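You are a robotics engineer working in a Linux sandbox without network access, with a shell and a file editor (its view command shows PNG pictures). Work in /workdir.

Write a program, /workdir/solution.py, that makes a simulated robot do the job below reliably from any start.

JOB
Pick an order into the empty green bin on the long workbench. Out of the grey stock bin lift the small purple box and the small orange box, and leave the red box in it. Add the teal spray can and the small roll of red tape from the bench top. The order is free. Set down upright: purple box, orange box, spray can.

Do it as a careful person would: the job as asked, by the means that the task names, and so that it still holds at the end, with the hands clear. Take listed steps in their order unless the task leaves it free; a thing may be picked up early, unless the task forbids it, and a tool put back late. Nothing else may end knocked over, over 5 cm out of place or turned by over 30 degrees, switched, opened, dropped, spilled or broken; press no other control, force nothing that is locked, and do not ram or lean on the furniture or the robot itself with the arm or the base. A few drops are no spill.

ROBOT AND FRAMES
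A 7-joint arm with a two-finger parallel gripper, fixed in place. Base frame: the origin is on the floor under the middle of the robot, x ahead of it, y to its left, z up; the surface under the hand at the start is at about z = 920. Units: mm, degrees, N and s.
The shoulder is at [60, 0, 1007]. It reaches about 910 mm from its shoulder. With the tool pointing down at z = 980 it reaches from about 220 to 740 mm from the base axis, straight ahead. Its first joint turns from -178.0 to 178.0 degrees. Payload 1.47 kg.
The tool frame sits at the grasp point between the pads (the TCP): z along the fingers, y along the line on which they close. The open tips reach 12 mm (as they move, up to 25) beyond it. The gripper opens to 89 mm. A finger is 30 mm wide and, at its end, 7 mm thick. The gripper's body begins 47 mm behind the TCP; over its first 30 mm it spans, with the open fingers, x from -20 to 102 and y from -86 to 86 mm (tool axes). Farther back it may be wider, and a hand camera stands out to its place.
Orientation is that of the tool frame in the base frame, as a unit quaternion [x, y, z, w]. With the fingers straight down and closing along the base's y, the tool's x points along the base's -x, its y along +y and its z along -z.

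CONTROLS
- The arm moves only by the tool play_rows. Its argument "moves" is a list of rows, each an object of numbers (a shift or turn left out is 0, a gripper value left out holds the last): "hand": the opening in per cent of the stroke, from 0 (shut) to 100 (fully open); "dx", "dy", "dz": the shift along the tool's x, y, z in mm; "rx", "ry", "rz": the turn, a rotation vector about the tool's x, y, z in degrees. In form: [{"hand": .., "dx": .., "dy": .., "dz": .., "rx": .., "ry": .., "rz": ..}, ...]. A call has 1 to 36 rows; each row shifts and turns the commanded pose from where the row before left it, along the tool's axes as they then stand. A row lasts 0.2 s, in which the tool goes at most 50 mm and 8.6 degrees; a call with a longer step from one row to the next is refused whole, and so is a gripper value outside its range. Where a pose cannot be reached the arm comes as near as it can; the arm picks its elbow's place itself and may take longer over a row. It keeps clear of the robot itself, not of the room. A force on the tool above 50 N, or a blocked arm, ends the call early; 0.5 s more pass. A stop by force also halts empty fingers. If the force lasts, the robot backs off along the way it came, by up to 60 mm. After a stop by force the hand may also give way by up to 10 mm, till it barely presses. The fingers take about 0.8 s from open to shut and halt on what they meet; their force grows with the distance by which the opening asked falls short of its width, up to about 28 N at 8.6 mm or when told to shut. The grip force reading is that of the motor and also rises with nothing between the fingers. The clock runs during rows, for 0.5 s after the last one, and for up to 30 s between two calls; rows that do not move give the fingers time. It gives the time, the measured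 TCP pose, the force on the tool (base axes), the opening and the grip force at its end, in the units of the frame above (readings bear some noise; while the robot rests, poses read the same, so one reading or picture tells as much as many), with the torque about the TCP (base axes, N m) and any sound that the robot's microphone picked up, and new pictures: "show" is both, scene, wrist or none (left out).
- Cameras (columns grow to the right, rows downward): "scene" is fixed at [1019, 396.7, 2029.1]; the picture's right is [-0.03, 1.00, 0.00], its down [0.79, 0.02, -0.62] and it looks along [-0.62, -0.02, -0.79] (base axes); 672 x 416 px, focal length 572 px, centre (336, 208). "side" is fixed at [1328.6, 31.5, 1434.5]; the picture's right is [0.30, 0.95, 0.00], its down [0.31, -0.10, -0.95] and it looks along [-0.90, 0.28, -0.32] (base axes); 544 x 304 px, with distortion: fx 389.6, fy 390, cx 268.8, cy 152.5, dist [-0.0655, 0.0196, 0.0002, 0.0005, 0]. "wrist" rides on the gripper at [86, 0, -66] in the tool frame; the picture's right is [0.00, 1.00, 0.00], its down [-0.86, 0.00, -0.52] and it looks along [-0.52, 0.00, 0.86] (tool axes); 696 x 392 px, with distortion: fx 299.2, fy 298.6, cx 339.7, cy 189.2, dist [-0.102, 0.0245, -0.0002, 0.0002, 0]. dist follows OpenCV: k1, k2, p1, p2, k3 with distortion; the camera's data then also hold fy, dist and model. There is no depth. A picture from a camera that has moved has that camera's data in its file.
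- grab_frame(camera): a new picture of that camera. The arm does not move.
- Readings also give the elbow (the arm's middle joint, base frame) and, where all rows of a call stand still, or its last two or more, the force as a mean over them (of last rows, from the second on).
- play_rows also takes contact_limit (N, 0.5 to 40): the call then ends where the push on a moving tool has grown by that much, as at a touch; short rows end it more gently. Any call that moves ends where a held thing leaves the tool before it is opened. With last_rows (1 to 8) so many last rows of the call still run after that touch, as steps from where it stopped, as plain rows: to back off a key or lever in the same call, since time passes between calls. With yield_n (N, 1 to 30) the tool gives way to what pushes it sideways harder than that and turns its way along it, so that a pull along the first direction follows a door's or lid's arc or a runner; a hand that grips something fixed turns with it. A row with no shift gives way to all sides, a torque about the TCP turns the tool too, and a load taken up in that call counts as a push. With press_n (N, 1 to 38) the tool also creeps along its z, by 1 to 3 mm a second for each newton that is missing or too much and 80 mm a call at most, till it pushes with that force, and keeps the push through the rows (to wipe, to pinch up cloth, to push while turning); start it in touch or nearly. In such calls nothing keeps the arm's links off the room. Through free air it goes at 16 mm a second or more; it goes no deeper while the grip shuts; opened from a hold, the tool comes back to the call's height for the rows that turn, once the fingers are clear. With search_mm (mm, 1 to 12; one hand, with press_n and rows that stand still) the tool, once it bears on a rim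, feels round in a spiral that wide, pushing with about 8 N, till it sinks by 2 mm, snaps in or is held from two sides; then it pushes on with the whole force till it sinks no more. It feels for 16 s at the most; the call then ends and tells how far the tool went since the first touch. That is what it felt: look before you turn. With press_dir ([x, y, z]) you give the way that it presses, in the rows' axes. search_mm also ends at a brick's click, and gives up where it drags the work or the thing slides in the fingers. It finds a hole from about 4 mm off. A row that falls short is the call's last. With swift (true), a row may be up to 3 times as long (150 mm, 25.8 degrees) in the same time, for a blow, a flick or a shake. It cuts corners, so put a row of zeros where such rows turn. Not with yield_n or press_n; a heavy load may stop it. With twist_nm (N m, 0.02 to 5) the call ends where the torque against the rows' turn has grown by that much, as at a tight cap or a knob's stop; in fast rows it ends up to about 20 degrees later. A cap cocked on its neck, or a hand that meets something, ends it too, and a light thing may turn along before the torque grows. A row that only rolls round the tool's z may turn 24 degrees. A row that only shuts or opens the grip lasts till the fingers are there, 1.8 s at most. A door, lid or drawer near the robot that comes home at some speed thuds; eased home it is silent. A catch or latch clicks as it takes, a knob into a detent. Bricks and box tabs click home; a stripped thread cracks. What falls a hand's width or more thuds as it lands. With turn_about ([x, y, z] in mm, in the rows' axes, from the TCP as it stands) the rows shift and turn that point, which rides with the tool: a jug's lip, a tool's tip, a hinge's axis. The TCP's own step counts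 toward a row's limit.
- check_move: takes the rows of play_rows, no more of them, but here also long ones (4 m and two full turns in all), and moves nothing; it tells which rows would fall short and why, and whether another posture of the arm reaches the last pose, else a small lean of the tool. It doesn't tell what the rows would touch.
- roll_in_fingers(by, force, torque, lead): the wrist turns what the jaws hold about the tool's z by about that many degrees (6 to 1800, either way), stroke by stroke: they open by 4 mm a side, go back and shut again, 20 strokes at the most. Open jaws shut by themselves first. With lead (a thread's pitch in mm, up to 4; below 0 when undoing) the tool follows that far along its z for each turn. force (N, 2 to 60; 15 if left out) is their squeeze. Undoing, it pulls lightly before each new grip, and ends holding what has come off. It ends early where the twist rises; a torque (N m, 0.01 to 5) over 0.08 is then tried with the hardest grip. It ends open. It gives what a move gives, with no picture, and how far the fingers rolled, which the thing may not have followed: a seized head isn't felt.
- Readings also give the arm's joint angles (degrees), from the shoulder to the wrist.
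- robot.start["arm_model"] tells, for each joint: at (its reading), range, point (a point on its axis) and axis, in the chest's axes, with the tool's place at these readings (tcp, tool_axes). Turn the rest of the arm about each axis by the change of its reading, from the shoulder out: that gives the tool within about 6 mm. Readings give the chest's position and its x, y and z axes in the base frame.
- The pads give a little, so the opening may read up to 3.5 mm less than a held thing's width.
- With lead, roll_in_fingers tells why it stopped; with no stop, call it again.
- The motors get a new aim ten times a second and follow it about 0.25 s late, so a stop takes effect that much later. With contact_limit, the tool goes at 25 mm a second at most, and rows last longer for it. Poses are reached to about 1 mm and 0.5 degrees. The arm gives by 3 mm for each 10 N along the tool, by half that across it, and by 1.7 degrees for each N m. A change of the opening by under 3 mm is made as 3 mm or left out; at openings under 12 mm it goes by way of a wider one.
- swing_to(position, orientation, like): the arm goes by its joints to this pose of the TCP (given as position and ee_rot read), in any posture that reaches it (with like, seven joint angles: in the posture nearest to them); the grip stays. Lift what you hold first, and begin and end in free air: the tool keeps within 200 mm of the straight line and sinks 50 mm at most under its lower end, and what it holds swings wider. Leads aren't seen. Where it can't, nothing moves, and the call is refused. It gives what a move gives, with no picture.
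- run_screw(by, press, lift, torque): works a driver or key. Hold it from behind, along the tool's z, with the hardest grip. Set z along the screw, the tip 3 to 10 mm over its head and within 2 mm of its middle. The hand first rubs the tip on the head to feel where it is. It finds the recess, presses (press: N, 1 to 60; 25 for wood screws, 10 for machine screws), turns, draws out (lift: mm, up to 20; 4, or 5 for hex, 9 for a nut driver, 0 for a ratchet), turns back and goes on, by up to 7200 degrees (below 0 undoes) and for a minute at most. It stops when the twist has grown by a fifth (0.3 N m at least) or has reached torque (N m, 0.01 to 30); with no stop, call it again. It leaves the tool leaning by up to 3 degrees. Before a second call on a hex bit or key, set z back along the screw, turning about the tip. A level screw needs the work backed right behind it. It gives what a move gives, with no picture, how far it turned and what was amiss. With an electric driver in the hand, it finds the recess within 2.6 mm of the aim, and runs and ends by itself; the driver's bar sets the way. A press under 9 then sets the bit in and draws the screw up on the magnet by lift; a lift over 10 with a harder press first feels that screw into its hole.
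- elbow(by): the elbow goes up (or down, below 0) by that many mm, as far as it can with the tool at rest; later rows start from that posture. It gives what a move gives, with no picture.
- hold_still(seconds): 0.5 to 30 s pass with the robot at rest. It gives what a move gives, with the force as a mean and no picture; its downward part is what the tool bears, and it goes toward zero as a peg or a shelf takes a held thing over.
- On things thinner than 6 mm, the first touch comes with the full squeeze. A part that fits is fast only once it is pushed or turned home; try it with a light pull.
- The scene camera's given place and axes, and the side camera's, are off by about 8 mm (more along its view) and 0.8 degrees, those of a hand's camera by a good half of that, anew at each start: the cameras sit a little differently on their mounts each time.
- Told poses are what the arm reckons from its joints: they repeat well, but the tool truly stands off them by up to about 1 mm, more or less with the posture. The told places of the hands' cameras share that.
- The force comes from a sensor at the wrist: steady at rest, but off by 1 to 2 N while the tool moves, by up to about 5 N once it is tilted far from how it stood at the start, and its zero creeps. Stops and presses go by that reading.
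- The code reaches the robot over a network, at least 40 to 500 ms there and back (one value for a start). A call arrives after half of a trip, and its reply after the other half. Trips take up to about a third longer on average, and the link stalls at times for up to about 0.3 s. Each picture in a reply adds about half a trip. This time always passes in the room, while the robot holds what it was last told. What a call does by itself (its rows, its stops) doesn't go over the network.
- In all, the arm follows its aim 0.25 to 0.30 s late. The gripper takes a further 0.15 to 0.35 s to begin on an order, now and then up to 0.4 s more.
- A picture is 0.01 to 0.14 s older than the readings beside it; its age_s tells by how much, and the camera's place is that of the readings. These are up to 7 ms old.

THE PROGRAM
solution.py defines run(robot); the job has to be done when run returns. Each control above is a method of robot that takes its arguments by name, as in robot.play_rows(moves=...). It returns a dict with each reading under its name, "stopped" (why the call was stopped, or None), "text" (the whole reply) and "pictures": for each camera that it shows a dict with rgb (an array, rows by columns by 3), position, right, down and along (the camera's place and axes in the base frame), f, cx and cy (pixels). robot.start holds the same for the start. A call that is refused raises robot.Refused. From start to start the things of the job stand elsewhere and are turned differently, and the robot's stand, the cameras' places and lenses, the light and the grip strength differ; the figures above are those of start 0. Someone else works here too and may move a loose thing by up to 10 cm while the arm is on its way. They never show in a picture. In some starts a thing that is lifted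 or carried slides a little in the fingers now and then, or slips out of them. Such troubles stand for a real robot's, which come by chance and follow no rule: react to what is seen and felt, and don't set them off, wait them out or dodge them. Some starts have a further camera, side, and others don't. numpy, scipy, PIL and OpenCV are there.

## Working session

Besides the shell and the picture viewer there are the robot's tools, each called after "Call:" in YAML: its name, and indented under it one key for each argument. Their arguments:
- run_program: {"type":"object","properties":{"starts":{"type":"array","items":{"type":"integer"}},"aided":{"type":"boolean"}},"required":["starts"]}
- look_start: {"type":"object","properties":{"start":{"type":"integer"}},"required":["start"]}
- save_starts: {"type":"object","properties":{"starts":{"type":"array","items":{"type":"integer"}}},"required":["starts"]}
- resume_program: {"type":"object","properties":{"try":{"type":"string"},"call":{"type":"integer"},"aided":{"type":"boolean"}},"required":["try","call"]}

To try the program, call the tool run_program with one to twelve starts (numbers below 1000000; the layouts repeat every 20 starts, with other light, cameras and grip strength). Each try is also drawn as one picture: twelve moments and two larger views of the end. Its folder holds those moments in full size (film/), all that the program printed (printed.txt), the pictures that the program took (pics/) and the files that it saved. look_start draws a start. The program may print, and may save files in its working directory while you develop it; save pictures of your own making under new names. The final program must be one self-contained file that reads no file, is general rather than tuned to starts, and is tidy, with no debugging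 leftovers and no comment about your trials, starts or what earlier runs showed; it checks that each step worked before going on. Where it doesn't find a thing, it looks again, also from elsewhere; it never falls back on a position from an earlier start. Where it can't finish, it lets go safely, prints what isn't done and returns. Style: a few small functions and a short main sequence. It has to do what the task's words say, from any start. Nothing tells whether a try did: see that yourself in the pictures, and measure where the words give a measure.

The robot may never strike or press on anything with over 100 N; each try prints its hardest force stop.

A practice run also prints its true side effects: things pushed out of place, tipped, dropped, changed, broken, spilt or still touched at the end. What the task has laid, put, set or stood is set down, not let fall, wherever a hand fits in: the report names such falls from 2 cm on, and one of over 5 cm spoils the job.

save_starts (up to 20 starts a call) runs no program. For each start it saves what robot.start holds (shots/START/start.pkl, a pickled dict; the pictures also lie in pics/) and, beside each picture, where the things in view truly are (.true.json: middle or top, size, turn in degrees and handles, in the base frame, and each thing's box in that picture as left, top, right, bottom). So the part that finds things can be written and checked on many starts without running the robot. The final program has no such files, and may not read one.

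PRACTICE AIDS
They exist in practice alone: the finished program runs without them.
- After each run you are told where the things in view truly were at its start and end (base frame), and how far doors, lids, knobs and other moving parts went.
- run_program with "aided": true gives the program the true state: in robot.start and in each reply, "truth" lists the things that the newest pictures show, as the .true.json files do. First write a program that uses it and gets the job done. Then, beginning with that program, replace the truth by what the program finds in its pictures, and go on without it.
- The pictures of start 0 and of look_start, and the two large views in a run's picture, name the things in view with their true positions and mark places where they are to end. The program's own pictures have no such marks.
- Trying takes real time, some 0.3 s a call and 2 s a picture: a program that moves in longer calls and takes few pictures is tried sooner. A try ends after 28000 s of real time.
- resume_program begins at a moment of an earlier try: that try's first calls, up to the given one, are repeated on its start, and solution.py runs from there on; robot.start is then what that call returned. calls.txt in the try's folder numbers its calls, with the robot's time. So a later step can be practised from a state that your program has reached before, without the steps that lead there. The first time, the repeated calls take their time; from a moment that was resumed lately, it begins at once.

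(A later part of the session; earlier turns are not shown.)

```bash
cd /workdir; cat p_head.py p_vision.py
```

```text
"""Picks an order (two boxes, a spray can, a roll of tape) into the green bin.

Things are found by fitting their outlines to colour masks, other clutter by stereo
from the wrist camera. A tool pose is (x, y, z, heading, tilt): heading is the direction
of the hand's camera side, and tilt swings the fingers from straight down toward it.
Units are mm and degrees.
"""
import heapq
import itertools
from contextlib import suppress
from copy import copy
from dataclasses import dataclass, replace
from functools import cache

import cv2
import numpy as np
from scipy import ndimage, optimize
from scipy.spatial import cKDTree
from scipy.spatial.transform import Rotation

BENCH, FLOOR, RIM = 920.0, 923.0, 1040.0  # heights of the bench top, a bin's floor and its rim
WALL = 6.0                                # thickness of a bin's wall
SHOULDER = np.array([60.0, 0.0, 1007.0])
FOLD, REACH = 230.0, 644.0                # least and greatest distance from the shoulder to the wrist
OPENING = 89.0
CAMERA, CAMERA_LEAN = [86, 0, -66], 31    # the hand's camera in the tool frame
EYE = 1390.0                              # height from which the bench is looked over
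HOVER = 160.0                             # height over its place from which a load is lowered
SWEEP = np.arange(0, 151, 24)             # heights at which a way down or up is checked
TILTS = np.arange(-60, 81, 5)
LEANS = [[0, 30, 0], [0, 60, 0], [30, 0, 0], [60, 0, 0]]  # turns from which a leaning thing is sought
PRESS_WIDTH = 12.0                        # opening with which the fingertips press on a thing
CELL, CORNER, CELLS = 8, np.array([-600, -904, BENCH]), np.array([220, 250, 64])  # the grid that maps clutter
MAST, MAST_HEAD = [-88, 168], [-75, 190, 1535]
UP = np.array([0.0, 0.0, 1.0])
ORDER = ("tape", "purple box", "orange box", "spray can")
SLOTS = {"tape": (27, 0), "box": (35, 70), "can": (-48, 0)}  # best places, across and along the green bin
RANDOM = np.random.default_rng(0)


# length, width, height and corner radius
SIZES = {"bin": (206, 306, 120, 15), "box": (90, 60, 85, 0), "can": (66, 66, 200, 33), "tape": (60, 60, 19, 30)}
# Shape, colour, the heights and insets of the rings that it is drawn from, and from the bottom up
# which bands between them have that colour (X: all round, w: wide sides, e: ends, .: nowhere).
KINDS = {"green bin": ("bin", "green", (-60, 60), (4, 0), "XXX"),
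         "grey bin": ("bin", "grey", (-60, 60), (4, 0), "XXX"),
         "red box": ("box", "red", (-42.5, -10, 32.5, 42.5), 0, "X.wXX"),
         "purple box": ("box", "purple", (-42.5, -5, 32.5, 42.5), 0, "Xw.eX"),
         "orange box": ("box", "orange", (-42.5, -10, 32.5, 42.5), 0, "X.wXX"),
         "spray can": ("can", "teal", (-100, -88, -35, 54, 99), (0, 1.5, 1.5, 2.5, 4.5), "..X.XX"),
         "tape": ("tape", "red", (-9.5, -9.5, 9.5, 9.5), (11, 0, 0, 11), ".XXX.")}
# middle hue, half of the hue range and least saturation
COLOURS = {"green": (120, 30, 0.35), "teal": (173, 19, 0.33), "purple": (265, 28, 0.25),
           "orange": (20, 8, 0.56), "red": (-2, 14, 0.5)}


# ---------------------------------------------------------------- geometry

def wrap(angle):
    return (np.asarray(angle) + 180) % 360 - 180


def unit(v):
    return v / np.maximum(np.linalg.norm(v, axis=-1, keepdims=True), 1e-9)


def level(angle):
    """The level unit vector in this direction."""
    a = np.radians(angle)
    return np.stack([np.cos(a), np.sin(a), 0 * a], -1)


def direction(v):
    return np.degrees(np.arctan2(v[..., 1], v[..., 0]))


def bearing(point):
    return direction(point[..., :3] - SHOULDER)


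def radius(point):
    return np.linalg.norm(point[..., :2] - SHOULDER[:2], axis=-1)


def turn(vector):
    return Rotation.from_rotvec(vector, degrees=True).as_matrix()


def outside(a, b):
    """The distance from a corner, given the distances from its two sides."""
    return np.hypot(np.maximum(a, 0), np.maximum(b, 0)) + np.minimum(np.maximum(a, b), 0)


def grid(*values):
    return np.stack(np.meshgrid(*values, indexing="ij"), -1).reshape(-1, len(values)).astype(float)


def axes(pose):
    """The tool's x, y and z as columns."""
    ahead, tilt = level(pose[..., 3]), np.radians(pose[..., 4:5])
    x = ahead * np.cos(tilt) + UP * np.sin(tilt)
    z = ahead * np.sin(tilt) - UP * np.cos(tilt)
    return np.stack([x, np.cross(z, x), z], -1)


def rests(name):
    """The ways a thing can rest: upright, on its end, on its side and upside down."""
    return turn([[0, 0, 0], [0, 90, 0], [90, 0, 0], [180, 0, 0]])[:{"bin": 1, "box": 4}.get(KINDS[name][0], 2)]


@cache
def rings(name):
    """A thing's surface about its middle, as rings of points from the bottom up."""
    shape, _, heights, insets, _ = KINDS[name]
    length, width, _, corner = SIZES[shape]
    count = {"box": 4, "bin": 12}.get(shape, 24)
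    outward = level((np.arange(count) + 0.5) * 360 / count)
    ring = np.sign(outward) * [length / 2 - corner, width / 2 - corner, 0] + corner * outward
    stack = np.array([ring + UP * z - outward * inset for z, inset in np.broadcast(heights, insets)])
    return np.r_[stack[:1] * UP, stack, stack[-1:] * UP]


@cache
def borders(name):
    """Points where a thing's colour may end in a picture.

    Each has its place, its piece of the border, its face's normal, and the normal of the
    face beyond the border if that has the colour too.
    """
    here, beside = rings(name), np.roll(rings(name), -1, axis=1)
    corners = np.stack([here[:-1], beside[:-1], beside[1:], here[1:]], 2)
    normals = unit(np.cross(corners[:, :, 2] - corners[:, :, 0], corners[:, :, 3] - corners[:, :, 1]))
    paint = np.array(list(KINDS[name][4]))[:, None]
    normals *= ((paint == "X") | (paint == np.where(abs(normals[..., 1]) > 0.9, "w", "e")))[..., None]
    samples = []
    for (band, side), (k, (up, on)) in itertools.product(np.argwhere(normals.any(-1)),
                                                         enumerate(((-1, 0), (0, 1), (1, 0), (0, -1)))):
        start, end = corners[band, side, [k, (k + 1) % 4]]
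        count = int(np.ceil(np.linalg.norm(end - start) / (22 if "bin" in name else 12)))
        beyond = normals[(band + up) % len(normals), (side + on) % normals.shape[1]]
        if beyond @ normals[band, side] < 0.9999:
            samples += [(start + (end - start) * (i + 0.5) / count, (end - start) / count, normals[band, side], beyond)
                        for i in range(count)]
    return np.array(samples).transpose(1, 0, 2)


@dataclass
class Thing:
    name: str
    centre: np.ndarray
    axes: np.ndarray
    score: float = 0.0

    @property
    def shape(self):
        return KINDS[self.name][0]

    @property
    def half(self):
        return np.array(SIZES[self.shape][:3]) / 2

    @property
    def height(self):
        return 2 * abs(self.axes[2]) @ self.half

    @property
    def lengthwise(self):
        """The longest of its level axes, from its middle to its end."""
        k = np.argmax(self.half * (abs(self.axes[2]) < 0.5))
        return self.axes[:, k] * self.half[k]

    def local(self, points):
        return (points - self.centre) @ self.axes

    def in_hand(self, pose):
        """The thing in the frame of the tool at this pose."""
        return replace(self, centre=(self.centre - pose[:3]) @ axes(pose), axes=axes(pose).T @ self.axes)

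    def carried(self, pose):
        """The thing, given in the tool frame, with the tool at this pose."""
        return replace(self, centre=pose[:3] + axes(pose) @ self.centre, axes=axes(pose) @ self.axes)

    def squared(self, k):
        """The thing, turned so that the nearest of its axes lies along axis k of the frame."""
        own = self.axes[:, np.argmax(abs(self.axes[k]))]
        return replace(self, axes=Rotation.align_vectors(np.eye(3)[k] * own[k], own)[0].as_matrix() @ self.axes)

    def balls(self):
        """Small balls that line it from within."""
        points = self.centre + grid(*(np.linspace(-h, h, int(h / 7) + 2) for h in self.half)) @ self.axes.T
        depth = -self.distance(points)
        return np.c_[points, depth][(depth > -0.1) & (depth < 10)]

    def holds(self, points):
        """Whether the points lie within it, or just over or under it."""
        return (abs(self.local(points)) < self.half + 20 * UP).all(-1)

    def distance(self, points):
        """How far the points are from it, or from its walls if it is a bin."""
        corner = SIZES[self.shape][3]
        x, y, z = np.moveaxis(abs(self.local(points)) - self.half + [corner, corner, 0], -1, 0)
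        side = outside(x, y) - corner
        return outside(abs(side + WALL / 2) - WALL / 2 if self.shape == "bin" else side, z)


# ---------------------------------------------------------------- seeing

class View:
    """A picture with its camera. mount is the camera's shift and turn from its told place."""

    def __init__(self, picture, mount=np.zeros(6), bins=()):
        self.picture, self.rgb, self.bins, self.masks = picture, picture["rgb"], bins, {}
        told = np.array([picture["right"], picture["down"], picture["along"]]).T
        self.position = picture["position"] + told @ mount[:3]
        self.axes = Rotation.from_matrix(told).as_matrix() @ turn(mount[3:])
        self.lens = np.array([[picture["f"], 0, picture["cx"]],
                              [0, picture.get("fy", picture["f"]), picture["cy"]], [0, 0, 1]])
        self.distortion = np.array(picture.get("dist", np.zeros(5)), float)

    def pixels(self, points):
        local = (points - self.position) @ self.axes
        flat = local[..., :2] / np.maximum(local[..., 2:], 1)
        r2 = np.minimum((flat ** 2).sum(-1, keepdims=True), 9)
        bent = flat * (1 + self.distortion[0] * r2 + self.distortion[1] * r2 ** 2)
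        return bent * self.lens.diagonal()[:2] + self.lens[:2, 2] - 0.5

    def rays(self, pixels):
        flat = cv2.undistortPoints(np.reshape(pixels, (-1, 1, 2)) + 0.5, self.lens, self.distortion)[:, 0]
        return unit(np.c_[flat, np.ones(len(flat))] @ self.axes.T)

    def on_plane(self, pixels, height):
        rays = self.rays(pixels)
        return self.position + rays * (height - self.position[2]) / np.minimum(rays[:, 2:], -0.01)

    def hides(self, points, name):
        """Whether the wall of a bin stands before these points of a thing."""
        sight = self.position - points
        exits = points + sight * np.clip((RIM - points[..., 2:]) / np.maximum(sight[..., 2:], 1), 0, 1)
        return np.any([box.holds(points) != box.holds(exits) for box in self.bins if box.name != name], 0)

    def mask(self, colour):
        """How far each pixel has this colour, from 0 to 1."""
        if colour not in self.masks:
            self.masks[colour] = colour_mask(self.rgb, colour)
        return self.masks[colour]

    def sample(self, colour, points):
        """The colour's mask where these points show; NaN outside the picture."""
        return ndimage.map_coordinates(self.mask(colour), self.pixels(points).T[::-1], order=1, cval=np.nan)


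def colour_mask(rgb, colour):
    image = cv2.GaussianBlur(rgb.astype(np.float32) / 255, (0, 0), 0.8)
    hue, saturation, value = cv2.split(cv2.cvtColor(image, cv2.COLOR_RGB2HSV))
    if colour == "white":
        return image.min(2)
    if colour == "grey":
        warmth = (image[..., 0] - image[..., 2]) / (value + 0.03)
        return np.clip((0.26 - warmth) / 0.16, 0, 1) * np.clip((0.4 - saturation) / 0.1, 0, 1)
    middle, spread, least = COLOURS[colour]
    gate = np.clip((spread - abs(wrap(hue - middle))) / 4 + 0.5, 0, 1) * np.clip((saturation - least) / 0.1 + 0.5, 0, 1)
    chroma = gate * saturation * value
    return gate * chroma / np.maximum(cv2.dilate(chroma, np.ones((5, 5))), 0.04)


def outline_score(views, name, centres, turns, band):
    """For each pose of a thing, the share of its borders with its colour inside and not outside."""
    points, piece, face, beyond = borders(name)
    colour, found, expected = KINDS[name][1], 0, 0
    for view in views:
        eyes = np.einsum("nij,ni->nj", turns, view.position - centres)
        grazing = 0.2 * np.linalg.norm(eyes, axis=1, keepdims=True)
        facing = [eyes @ normals.T - (points * normals).sum(1) > grazing for normals in (face, beyond)]
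        pose, k = np.nonzero(facing[0] & ~facing[1])
        sight = points[k] - eyes[pose]
        distance = np.linalg.norm(sight, axis=1, keepdims=True)
        outward = np.cross(sight / distance, piece[k])
        place = centres[pose] + np.einsum("nij,nj->ni", turns[pose], points[k])
        step = np.einsum("nij,nj->ni", turns[pose], unit(outward)) * np.maximum(band, 2 * distance / view.lens[0, 0])
        contrast = view.sample(colour, place - step) - view.sample(colour, place + step)
        shown, weight = ~(np.isnan(contrast) | view.hides(place, name)), np.linalg.norm(outward, axis=1)
        found += np.bincount(pose, weight * np.where(shown, contrast, 0), len(centres))
        expected += np.bincount(pose, weight * np.where(shown, 1, 0.3), len(centres)) + 20
    return found / expected


def fit(views, guess, spread, frame=np.eye(3), others=None):
    """The best pose near the guess, or near the others; spread gives shifts and turns along frame's axes."""
    centres, turns = others or (guess.centre[None], guess.axes[None])
    spread = np.array(spread, float)
    while spread.max() > 0.2:
        parents, steps = RANDOM.integers(len(centres), size=120), RANDOM.normal(size=(120, 6)) * spread
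        centres = np.r_[centres, centres[parents] + steps[:, :3] @ frame.T]
        turns = np.r_[turns, turn(steps[:, 3:] @ frame.T) @ turns[parents]]
        scores = outline_score(views, guess.name, centres, turns, np.clip(spread[:3].max() * 0.7, 1, guess.half[1] / 4))
        best = np.argsort(-scores)[:8]
        centres, turns, spread = centres[best], turns[best], spread * 0.7
    return Thing(guess.name, centres[0], turns[0], scores.max())


def blobs(view, name):
    """The middles of the largest patches of a thing's colour."""
    _, _, stats, middles = cv2.connectedComponentsWithStats((view.mask(KINDS[name][1]) > 0.5).astype(np.uint8))
    return [middles[k] for k in np.argsort(-stats[1:, 4])[:5] + 1 if stats[k, 4] > 40]


def likelihood(view, points):
    """How well these points do for a thing that has a white label and cannot reach through the wall of a bin."""
    astride = any(0.1 < box.holds(points).mean() < 0.9 for box in view.bins)
    return np.nan_to_num(view.sample("white", points)).mean() - astride


def match(view, name, pixel, rest):
    """The best pose in which a thing, resting like this, covers this pixel."""
    guess = Thing(name, np.zeros(3), rest)
    turns = turn(UP * RANDOM.uniform(0, 360, (1200, 1))) @ rest
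    inside = np.einsum("nij,nj->ni", turns, RANDOM.uniform(-1, 1, (1200, 3)) * np.minimum(guess.half, 85))
    centres = view.on_plane(pixel, BENCH + abs(rest[2]) @ guess.half + inside[:, 2:]) - inside
    best = fit([view], guess, [12, 12, 0, 0, 0, 8], others=(centres, turns))
    if best.score < 0.3 or abs(rest[2, 2]) > 0.9:
        return best
    pivot, flip = view.on_plane(pixel, BENCH + best.height)[0], turn(180 * UP)
    twin = fit([view], Thing(name, pivot + flip @ (best.centre - pivot), flip @ best.axes), [8, 8, 0, 0, 0, 2])
    return max(best, twin, key=lambda thing: thing.score + likelihood(view, thing.balls()[:, :3]))


def find(views, name, ways):
    """The best match for a thing anywhere in the first view, in any of these ways to rest; upright if in doubt."""
    pixels = [views[0].lens[:2, 2]] * 2 if name == "grey bin" else blobs(views[0], name)
    found = [match(views[0], name, pixel, rest) for pixel in pixels for rest in ways]
    found = [fit(views, thing, [4, 4, 0, 0, 0, 2]) for thing in found if thing.score > 0.15]
    return max(found, key=lambda thing: thing.score + 0.05 * thing.axes[2, 2], default=None)


def loosened(views, thing):
    """The thing fitted anew, free to lean and to lie higher or lower."""
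    ray = unit(thing.centre - views[0].position)
    return fit(views, thing, [20, 4, 4, 6, 6, 6], Rotation.align_vectors(ray, [1, 0, 0])[0].as_matrix())


def recognise(views, name, may_lean):
    """The thing if the views clearly show it: resting flat or, if that fits much better, leaning."""
    thing = find(views, name, rests(name))
    if may_lean and thing and thing.score < 0.7:
        guesses = [thing] + [find(views, name, [lean]) for lean in turn(LEANS)]
        free = max((loosened(views, guess) for guess in guesses if guess), key=lambda guess: guess.score)
        if free.score > max(thing.score + 0.12, 0.55):
            return free
    return thing if thing and thing.score > 0.45 else None


def track(view, thing):
    """The thing as this view shows it, near where it was or moved by a little; None if it is not clear."""
    seen = fit([view], thing, [4, 4, 0, 0, 0, 2])
    if seen.score < 0.4:
        moved = find([view], thing.name, [thing.axes])
        if moved and moved.score > 0.5 and np.linalg.norm(moved.centre - thing.centre) < 130:
            return moved
    return seen if seen.score > 0.3 else None


def slide(view, thing, pose):
    """How far a thing has slid down between the pads of the tool at this pose; it may have swung as well."""
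    across, along, swing, drop = grid([-2, 0, 2], [-1, 1], np.arange(-12, 13, 3), np.arange(0, 41, 2)).T
    closing = axes(pose)[:, 1]
    turns, shifts = turn(np.outer(swing, closing)), np.c_[across, along, -drop] @ [np.cross(closing, UP), closing, UP]
    centres = pose[:3] + turns @ (thing.centre - pose[:3]) + shifts
    scores = outline_score([view], thing.name, centres, turns @ thing.axes, 2) - drop / 400 - abs(swing) / 100
    return drop[scores.argmax()] if scores.max() > 0.3 else 0


def calibrate(pictures):
    """The wrist camera's mount that makes the rays to matched features meet."""
    sift, views = cv2.SIFT_create(1500, contrastThreshold=0.015), [View(p) for p in pictures]
    features = [sift.detectAndCompute(cv2.cvtColor(v.rgb, cv2.COLOR_RGB2GRAY), None) for v in views]
    pairs = []
    for i, j in itertools.combinations(range(len(views)), 2):
        if min(len(features[i][0]), len(features[j][0])) < 2:
            continue
        good = [a for a, b in cv2.BFMatcher().knnMatch(features[i][1], features[j][1], k=2)
                if a.distance < 0.75 * b.distance
                and np.hypot(*np.subtract(features[i][0][a.queryIdx].pt, features[j][0][a.trainIdx].pt)) > 5]
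        if good:
            pairs.append((i, j, np.array([features[i][0][m.queryIdx].pt for m in good]),
                          np.array([features[j][0][m.trainIdx].pt for m in good])))

    def misses(mount):
        """By how much each pair of rays misses each other, and the bench top."""
        moved, result = [View(p, mount) for p in pictures], [np.zeros((0, 2))]
        for i, j, here, there in pairs:
            a, b, apart = moved[i].rays(here), moved[j].rays(there), moved[j].position - moved[i].position
            across = np.cross(a, b)
            along = (np.cross(apart, b) * across).sum(1) / np.maximum((across ** 2).sum(1), 1e-6)
            result.append(np.c_[unit(across) @ apart, (moved[i].position[2] + along * a[:, 2] - BENCH) / 2])
        return np.vstack(result)

    mount, doubt = np.zeros(6), np.array([3, 3, 5, 0.4, 0.4, 0.4])
    for limit in (20, 8, 4, 2.5):
        near = np.cumprod(abs(misses(mount)) < limit, axis=1) > 0
        mount = optimize.least_squares(lambda m: np.r_[misses(m)[near] / 2, m / doubt], mount,
                                       loss="soft_l1", f_scale=limit / 8).x
    return mount


def smooth_costs(costs):
    """Semi-global matching: sums the cheapest paths along rows and columns."""
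    total = np.zeros_like(costs)
    for axis, step in itertools.product((0, 1), (1, -1)):
        lines, sums = costs.swapaxes(0, axis)[::step], total.swapaxes(0, axis)[::step]
        path = np.zeros_like(lines[0])
        for line, line_sum in zip(lines, sums):
            near = cv2.erode(path, np.ones((1, 3)))
            path = line + np.minimum(np.minimum(path, near + 2), 25)
            path -= path.min(1, keepdims=True)
            line_sum += path
    return total


def stereo_points(views):
    """Surface points seen in the first of five views; the others lie opposite in pairs around it."""
    def texture(view):
        image = cv2.GaussianBlur(cv2.undistort(view.rgb, view.lens, view.distortion).astype(np.float32), (0, 0), 0.8)
        image = 40 * np.log(image + 25)
        grey = image.mean(2)
        return np.dstack([cv2.Sobel(grey, -1, 1, 0) / 2, cv2.Sobel(grey, -1, 0, 1) / 2, 0.4 * image[..., ::2]])

    middle, textures = views[0], [texture(v) for v in views]
    size, to_rays = middle.rgb.shape[1::-1], middle.axes @ np.linalg.inv(middle.lens)
    nearness = np.linspace(1 / 1100, 1 / 150, 96)
    costs = np.empty((*size[::-1], len(nearness)), np.float32)
    for k, inverse in enumerate(nearness):
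        errors = []
        for view, image in zip(views[1:], textures[1:]):
            warp = view.lens @ view.axes.T @ (to_rays + np.outer(middle.position - view.position, [0, 0, inverse]))
            image = cv2.warpPerspective(image, warp, size, flags=cv2.INTER_LINEAR | cv2.WARP_INVERSE_MAP)
            errors.append(cv2.blur(np.minimum(cv2.transform(abs(image - textures[0]), np.ones((1, 4))), 16), (3, 3)))
        costs[..., k] = np.minimum(*errors[:2]) + np.minimum(*errors[2:])
    levels = cv2.medianBlur(smooth_costs(costs).argmin(2).astype(np.uint8), 5).astype(np.int16) + 1
    cv2.filterSpeckles(levels, 0, 250, 1)
    steady = ndimage.maximum_filter(levels, 5) - ndimage.minimum_filter(levels, 5) <= 2
    costs, off = cv2.blur(costs, (7, 7)), abs(np.arange(len(nearness), dtype=np.int16) + 1 - levels[..., None])
    clear = costs.min(2, where=off > 2, initial=99) > 1.35 * costs.min(2, where=off == 0, initial=99)
    rows, columns = np.nonzero((levels > 1) & (levels < len(nearness)) & steady & clear)
    inverse = cv2.blur(nearness[np.maximum(levels - 1, 0)], (5, 5))[rows, columns, None]
    points = middle.position + np.c_[columns, rows, np.ones(len(rows))] @ to_rays.T / inverse
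    cells, counts = np.unique(np.round(points / 8) * 8, axis=0, return_counts=True)
    return cells[(counts >= 3) & (radius(cells) > 230)]
```

```bash
cd /workdir; cat p_reach.py p_plan.py
```

```text
# ---------------------------------------------------------------- the hand and the arm

@cache
def hand_balls(width):
    """Balls (x, y, z and radius in the tool frame) that fill the hand at this opening."""
    pad, tip = width / 2, np.interp(width, [30, 61, 76, 89], [24.5, 20.5, 17, 12])
    knuckle = [0, np.interp(width, [0, 30, 61, 89], [45, 58, 71, 80]),
               np.interp(width, [0, 30, 61, 89], [-42, -47, -57, -70]), 8]
    side = np.vstack([grid([-11.5, 0, 11.5], [pad + 3.5], tip - np.arange(3.5, 42, 11), [3.5]),
                      grid([0], [pad + 8], tip - np.arange(14, 42, 8), [5]), grid([-7, 7], [pad + 10], [tip - 45], [8]),
                      np.linspace([0, pad + 14, tip - 50, 8], knuckle, 4), np.linspace(knuckle, [0, 45, -85, 8], 3),
                      grid([-10, 5, 20], [10, 41], [-59], [12]), grid([-12, 14], [10, 32], [-85, -112, -140], [21]),
                      grid([-48], [8], [-86, -116], [10]), grid([86, 97], [4], [-71, -87], [11])])
    return np.vstack([side, side * [1, -1, 1, 1], grid([0], [0], [-165, -190, -215, -247], [42]),
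                      np.linspace([40, 0, -118, 8], [78, 0, -94, 8], 3)])


def wrist(poses):
    """Where the forearm ends."""
    fingers, out = axes(poses)[..., 2], level(bearing(poses)) + 0.36 * UP
    return poses[..., :3] - 247 * fingers - 76 * unit(out - fingers * (out * fingers).sum(-1, keepdims=True))


def stretch(poses):
    return np.linalg.norm(wrist(poses) - SHOULDER, axis=-1)


def forearm(poses):
    """Points from the wrist to the elbow."""
    end, distance = wrist(poses), stretch(poses)[..., None]
    along = (end - SHOULDER) / distance
    cosine = np.clip((298 ** 2 + distance ** 2 - 351 ** 2) / (2 * 298 * distance), -1, 1)
    elbow = SHOULDER + 298 * (cosine * along + np.sqrt(1 - cosine ** 2) * unit(UP - along * along[..., 2:]))
    return np.linspace(end, elbow, 6, axis=-2)


def within_reach(poses):
    """The poses, drawn in toward the robot as far as they have to be."""
    poses = np.array(poses, float)
    for _ in range(8):
        poses[..., :3] -= level(bearing(poses)) * np.maximum(stretch(poses) - REACH, 0)[..., None]
    return poses


def apart(a, b):
    """How far two poses differ, in mm or in degrees."""
    return max(np.linalg.norm(a[:3] - b[:3]), *abs(wrap(a[3:] - b[3:])))


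def raised(poses, by):
    return within_reach(poses + np.multiply.outer(by, [0, 0, 1, 0, 0]))


def climb(pose, start, end, step=20):
    """Poses from one height over a pose to another."""
    return raised(pose, np.linspace(start, end, int(abs(end - start) / step) + 2)[1:])


def between(start, goal):
    """Poses from start to goal, going round the robot and easing in and out."""
    ends = np.array([start, goal])
    polar = np.c_[bearing(ends), radius(ends), ends[:, 2], wrap(ends[:, 3] - bearing(ends)), ends[:, 4]]
    swing, out, up, roll, tilt = change = polar[1] - polar[0]
    length = np.linalg.norm([np.radians(swing) * radius(ends).max(), out, up])
    count = int(max(length / 35, np.hypot(abs(swing) + abs(roll), tilt) / 7)) + 1
    around, out, up, roll, tilt = (polar[0] + np.outer(np.r_[np.arange(count) + 0.5, count] / count, change)).T
    return within_reach(np.c_[SHOULDER[:2] + level(around)[:, :2] * out[:, None], up, around + roll, tilt])


def viewpoint(spot, twist=0, farthest=540):
    """A pose high over the bench from which the hand's camera looks at this spot."""
    heading, back = bearing(spot) + twist, radius(spot) - np.clip(radius(spot), 340, farthest)
    eye = np.r_[spot[:2] - back * level(heading)[:2], EYE]
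    pose = np.r_[eye, heading, CAMERA_LEAN + np.degrees(np.arctan2(back, EYE - spot[2]))]
    return within_reach(pose - np.r_[axes(pose) @ CAMERA, 0, 0])


# ---------------------------------------------------------------- planning

def ranked(poses, costs, risk):
    """Yields costs and poses, the cheapest first and each orientation once; risks are added as needed."""
    roll, queue, given = abs(wrap(poses[:, 3] - bearing(poses))), [], set()
    slack = np.minimum(REACH - stretch(poses), (stretch(poses) - FOLD) / 2)
    sideways = abs(np.sin(np.radians(roll)) * np.sin(np.radians(poses[:, 4])))
    costs = costs + roll / 60 + 8 * sideways ** 2 + np.maximum(25 - slack, 0) / 10
    waiting = [k for k in np.argsort(-costs) if roll[k] < 165 and slack[k] > 0 and sideways[k] < 0.6]
    while waiting or queue:
        if queue and not (waiting and costs[waiting[-1]] < queue[0][0]):
            cost, k = heapq.heappop(queue)
            if tuple(poses[k, 3:]) not in given:
                given.add(tuple(poses[k, 3:]))
                yield cost, poses[k]
        else:
            batch, waiting[-40:] = waiting[-40:], []
            for cost, k in zip(costs[batch] + risk(poses[batch]), batch):
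                if cost < np.inf:
                    heapq.heappush(queue, (cost, k))


def grip_width(load):
    """How wide a thing, given in the tool frame, is between the pads."""
    return 2 * load.half[np.argmax(abs(load.axes[1]))]


def open_width(load):
    return min(grip_width(load) + 14, OPENING)


def turns_needed(shape, up):
    """How many quarter turns in the hand set a thing upright; up is given in its own axes."""
    if shape == "tape" or up[2] > 0.98:
        return 0
    return 2 if up[2] < -0.7 or shape == "box" and abs(up[1]) > 0.7 else 1


def holds(thing):
    """Yields, for each pair of sides by which a thing can be gripped, tool poses and their costs."""
    flat = thing.squared(2)
    up, deepest = thing.axes @ flat.axes[2], min(flat.height - 23, 35)
    sides = thing.axes.T[(abs(thing.axes[2]) < 0.35) & (2 * thing.half < OPENING)]
    options = [(direction(side) + np.array([90, -90]), np.linspace(-0.8, 0.8, 9) * thing.half.max()) for side in sides]
    if thing.shape != "box" and abs(thing.axes[2, 2]) > 0.99:
        options = [(bearing(thing.centre) + np.arange(0, 360, 6), [0, -6, -12])]
    for headings, shifts in options:
        shift, depth, heading, tilt = grid(shifts, np.arange(deepest, min(deepest - 7, -2), -3), headings, TILTS).T
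        points = thing.centre + np.outer(flat.height / 2 - depth, up)
        points += np.cross(level(heading + 90), up) * shift[:, None]
        lying = thing.shape == "can" and abs(thing.axes[2, 2]) < 0.7
        off_best = abs(thing.local(points)[:, 2] - 50) / 3 if lying else abs(shift)
        yield np.c_[points, heading, tilt], (deepest - depth) / 2 + abs(tilt) / 7 + off_best / 2


def clutter_field(points):
    """Distances to the clutter on the grid. It is taken as solid under these points and across small holes."""
    tops, cells = np.zeros(CELLS[:2], np.uint8), np.clip(np.round((points - CORNER) / CELL), 0, CELLS - 2).astype(int)
    np.maximum.at(tops, tuple(cells[:, :2].T), cells[:, 2].astype(np.uint8))
    tops = cv2.morphologyEx(tops, cv2.MORPH_CLOSE, cv2.getStructuringElement(cv2.MORPH_ELLIPSE, (7, 7)))
    tops = cv2.medianBlur(tops, 3)
    free = np.arange(CELLS[2]) > np.where(tops, tops, -1.0)[..., None]
    free[0, 0] = False
    return CELL * ndimage.distance_transform_edt(free)


class Bench:
    """What is known of the bench: the things of the job, points on its top, and points on all other clutter."""

    def __init__(self):
        self.things, self.top, self.clutter = {}, np.zeros((0, 2)), np.zeros((0, 3))
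        self.field = clutter_field(self.clutter)

    def update(self, things, points=np.zeros((0, 3))):
        self.things.update({thing.name: self.settled(thing) for thing in things})
        self.top = np.r_[self.top, points[abs(points[:, 2] - BENCH) < 12, :2]]
        points = np.r_[self.clutter, points[points[:, 2] > BENCH + 35]]
        for thing in self.things.values():
            points = points[(thing.distance(points) > 20) & ~thing.holds(points)]
        if not np.array_equal(points, self.clutter):
            self.clutter, self.field = points, clutter_field(points)

    def bins(self):
        return [thing for thing in self.things.values() if thing.shape == "bin"]

    def in_bin(self, points):
        return np.any([box.holds(points) for box in self.bins()], 0)

    def settled(self, thing):
        """The thing resting flat on the bench top or in a bin, if it nearly does."""
        if thing.shape in ("can", "tape"):
            tilt = np.degrees(np.arccos(-thing.axes[2, 2].clip(-1, 1)))
            thing = replace(thing, axes=axes(np.r_[0, 0, 0, direction(thing.axes[:, 2]), tilt]))
        flat = thing.squared(2)
        rise = (FLOOR if self.in_bin(thing.centre) else BENCH) + flat.height / 2 - thing.centre[2]
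        nearly = thing.shape != "bin" and abs(thing.axes[2]).max() > 0.985 and abs(rise) < 12
        return replace(flat, centre=thing.centre + rise * UP) if nearly else thing

    def contents(self):
        """The things of the order that are in the green bin."""
        return [thing for thing in self.things.values()
                if thing.name in ORDER and self.things["green bin"].holds(thing.centre)]

    def room(self, points, skip=None, radii=0):
        """How far balls are from everything but the thing to skip. Clutter points scatter, so they give a little."""
        cells = np.moveaxis((points - CORNER) / CELL, -1, 0)
        clutter = ndimage.map_coordinates(self.field, cells, order=1, mode="nearest") - radii
        known = [thing.distance(points) - radii for thing in self.things.values() if thing.name != skip]
        return np.min([clutter + 0.5 * np.clip(3 - clutter, 0, 99), *known], 0)

    def lining(self, thing, margin=0):
        """A thing's balls, grown by a margin but drawn back from whatever it now touches."""
        balls = thing.balls()
        return np.c_[balls[:, :3], np.minimum(balls[:, 3] + margin, self.room(balls[:, :3], thing.name) - 10)]

    def gaps(self, poses, balls, skip=None):
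        """The least room at each pose round the forearm and the balls, which ride with the tool."""
        points = np.hstack([poses[:, None, :3] + balls[..., :3] @ axes(poses).swapaxes(1, 2), forearm(poses)])
        radii = np.c_[np.broadcast_to(balls[..., 3], (len(poses), balls.shape[-2])), np.full((len(poses), 6), 52)]
        mast = np.minimum(np.linalg.norm(points[..., :2] - MAST, axis=-1) - 30,
                          np.linalg.norm(points - MAST_HEAD, axis=-1) - 110)
        return np.min([self.room(points, skip, radii), 4 * (points[..., 2] - radii - BENCH),
                       np.interp(mast - radii, [-100, 60], [0, 50])], axis=(0, 2))

    def risk(self, poses, *sweeps):
        """The cost of passing close by things. A sweep is balls, their heights over the poses and a thing to skip."""
        gaps = np.full(len(poses), 12.0)
        for balls, heights, skip in sweeps:
            for height in heights:
                left = gaps > 0
                mine = balls[left] if balls.ndim > 2 else balls
                gaps[left] = np.minimum(gaps[left], self.gaps(raised(poses[left], height), mine, skip))
        return np.where(gaps > 0, (12 - gaps) ** 2 / 15 + 12 / np.maximum(gaps, 0.1) - 1, np.inf)

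    def routes(self, start, goal, hover, load):
        """Yields ways to a height over the goal, the best first, as three legs: up, across and down."""
        balls = np.vstack([hand_balls(grip_width(load)), load.balls()]) if load else hand_balls(OPENING)
        lowest, ways = min(start[2], goal[2] + hover), []
        for height in np.arange(lowest - 50 * (lowest > 1200), max(lowest, 1400) + 1, 25):
            across = between(raised(start, height - start[2]), raised(goal, height - goal[2]))
            gap = self.gaps(across, balls, load and load.name).min()
            detour = abs(height - start[2]) + abs(height - goal[2] - hover)
            if gap > 0:
                ways.append((detour / 40 - height / 1000 + max(45 - gap, 0) ** 2 / 15, height, across))
        for _, height, across in sorted(ways)[:4]:
            yield climb(start, 0, height - start[2]), across, climb(goal, height - goal[2], hover)

    def grasps(self, thing):
        """Yields ways to take hold of a thing, with their costs."""
        lining = self.lining(thing, 10)

        def risk(poses):
            load, balls = thing.in_hand(poses[0]), np.tile(lining, (len(poses), 1, 1))
            balls[..., :3] = (balls[..., :3] - poses[:, None, :3]) @ axes(poses)
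            shut = np.vstack([hand_balls(grip_width(load)) * [1, inward, 1, 1] for inward in (1, 0.8)])
            return self.risk(poses, (hand_balls(open_width(load)), SWEEP, None),
                             (shut, [0], thing.name), (balls, SWEEP[1:], thing.name))

        return heapq.merge(*(ranked(poses, costs, risk) for poses, costs in holds(thing)), key=lambda pair: pair[0])

    def open_spots(self, thing, worst):
        """Yields shifts along the surface that take a thing to where a grasp costs less than worst."""
        lining = self.lining(thing)
        ways = level(direction(thing.lengthwise) + np.arange(0, 360, 180 if thing.shape == "can" else 10))
        shifts = np.multiply.outer(np.arange(10, 331, 10), ways)
        clear = self.room(lining[:, :3] + shifts[:, :, None], thing.name, lining[:, 3]).min(2) > 2
        shifts = shifts[np.cumprod(clear, axis=0) > 0]
        ends = (thing.centre + shifts) * [1, 1, 0] + BENCH * UP
        plain = [pose for poses, costs in holds(thing) for pose in poses[costs < costs.min() + 0.1]]
        gaps = [self.gaps(pose + np.c_[shifts, 0 * shifts[:, :2]], hand_balls(OPENING), thing.name) for pose in plain]
        costs = self.crowding(ends, thing.name) + np.linalg.norm(shifts, axis=1) / 100 - np.minimum(np.max(gaps, 0), 15)
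        safe = self.is_bare(ends, 40) | self.in_bin(ends)
        for shift in shifts[safe][np.argsort(costs[safe])[:24:3]]:
            moved = replace(thing, centre=thing.centre + shift)
            trial = copy(self)
            trial.things = {**self.things, thing.name: moved}
            if next(trial.grasps(moved), [np.inf])[0] < worst:
                yield shift

    def presses(self, thing, shift):
        """Yields poses at which the fingertips press on top of a thing and can take it along by this shift."""
        along, heading, tilt = grid(np.linspace(-0.85, 0.85, 9), np.arange(0, 360, 10), np.arange(10, 61, 5)).T
        points = thing.centre + np.outer(along, thing.lengthwise) + UP * thing.height / 2
        poses, balls = np.c_[points, heading, tilt], hand_balls(PRESS_WIDTH)
        poses[:, :3] -= axes(poses) @ [-15, 0, 24.5]

        def risk(starts):
            return np.max([self.risk(starts + np.r_[shift * k / 8, 0, 0], (balls, [0] if k % 8 else SWEEP, thing.name))
                           for k in range(9)], 0)

        return ranked(poses, tilt / 10 + abs(along) * (4 if thing.shape == "can" else 20), risk)

    def drags(self, thing, worst):
        """Yields pairs of such a pose and such a shift."""
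        for shift in self.open_spots(thing, worst):
            yield from ((pose, shift) for _, pose in itertools.islice(self.presses(thing, shift), 3))

    def is_bare(self, spots, size):
        """Whether bare bench top was seen near the spots, and at least this far all round them."""
        ways = level(np.arange(0, 360, 2))[:, :2].T
        within = (spots[:, :2] @ ways + size < np.percentile(self.top @ ways, 98.5, axis=0)).all(1)
        return within & (cKDTree(self.top).query(spots[:, :2], 10)[0][:, -1] < 60)

    def crowding(self, spots, skip):
        """The cost of spots on the bench top as places at which to take hold of a thing."""
        return 10 - np.minimum(self.room(spots + 70 * UP, skip), 150) / 15 + abs(radius(spots) - 450) / 50

    def bin_spots(self, load):
        """Spots on the green bin's floor, their costs, and the headings from which to choose."""
        box, flat = self.things["green bin"], grid(np.arange(-60, 61, 4), np.arange(-112, 113, 7))
        side = sum(box.local(thing.centre)[0] for thing in self.contents() if thing.name != load.name)
        across = flat[:, 0] * np.sign(side) if side else abs(flat[:, 0])
        costs = np.linalg.norm(np.c_[across, abs(flat[:, 1])] - SLOTS[load.shape], axis=1) / 8
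        spots = box.centre * [1, 1, 0] + flat @ box.axes[:, :2].T + UP * FLOOR
        return spots, costs, direction(box.axes[:, 0]) + np.arange(0, 360, 90 if load.shape == "box" else 15)

    def bare_spots(self, load):
        """The same for free spots on the bench top, where a thing can be put down to be taken anew."""
        spots = grid(np.arange(-520, 641, 30), np.arange(-580, 581, 30), [BENCH])
        spots = spots[self.is_bare(spots, 70) & (abs(radius(spots) - 460) < 160)]
        return spots, self.crowding(spots, load.name), np.arange(0, 360, 15)

    def places(self, load, start, worst=np.inf, bin_allowed=True):
        """Yields tool poses at which to set a load down, with their costs: in the bin, or on the way there."""
        sweeps = ((hand_balls(open_width(load)), SWEEP, load.name), (hand_balls(grip_width(load)), [0], load.name),
                  (load.balls(), SWEEP + 4, load.name))
        options = []
        for own_up, parked in itertools.product(np.r_[np.eye(3), -np.eye(3)], (False, True)):
            up, turns = load.axes @ own_up, turns_needed(load.shape, own_up)
            tilt, price = np.degrees(np.arctan2(up[0], -up[2])), 25 * (turns + parked)
            if abs(up[1]) < 0.5 and -65 < tilt < 95 and (parked or bin_allowed and not turns) and price < worst:
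                spots, costs, headings = self.bare_spots(load) if parked else self.bin_spots(load)
                free = np.flatnonzero(self.room(spots + 12 * UP, load.name) > 30)
                k, heading = grid(free, headings).T
                poses = np.c_[spots[k.astype(int)] + UP * (abs(own_up) @ load.half), heading, np.full(len(k), tilt)]
                poses[:, :3] -= axes(poses) @ load.centre
                roll = abs(wrap(heading - bearing(poses)) - wrap(start[3] - bearing(start)))
                way = np.linalg.norm(poses[:, :2] - start[:2], axis=1) / 200 + roll * (1 + (tilt / 11) ** 2) / 200
                options.append(np.c_[poses, price + costs[k.astype(int)] + way])
        options = np.vstack([np.zeros((0, 6)), *options])
        options = options[options[:, 5] < worst]
        return ranked(options[:, :5], options[:, 5], lambda poses: self.risk(poses, *sweeps))
```

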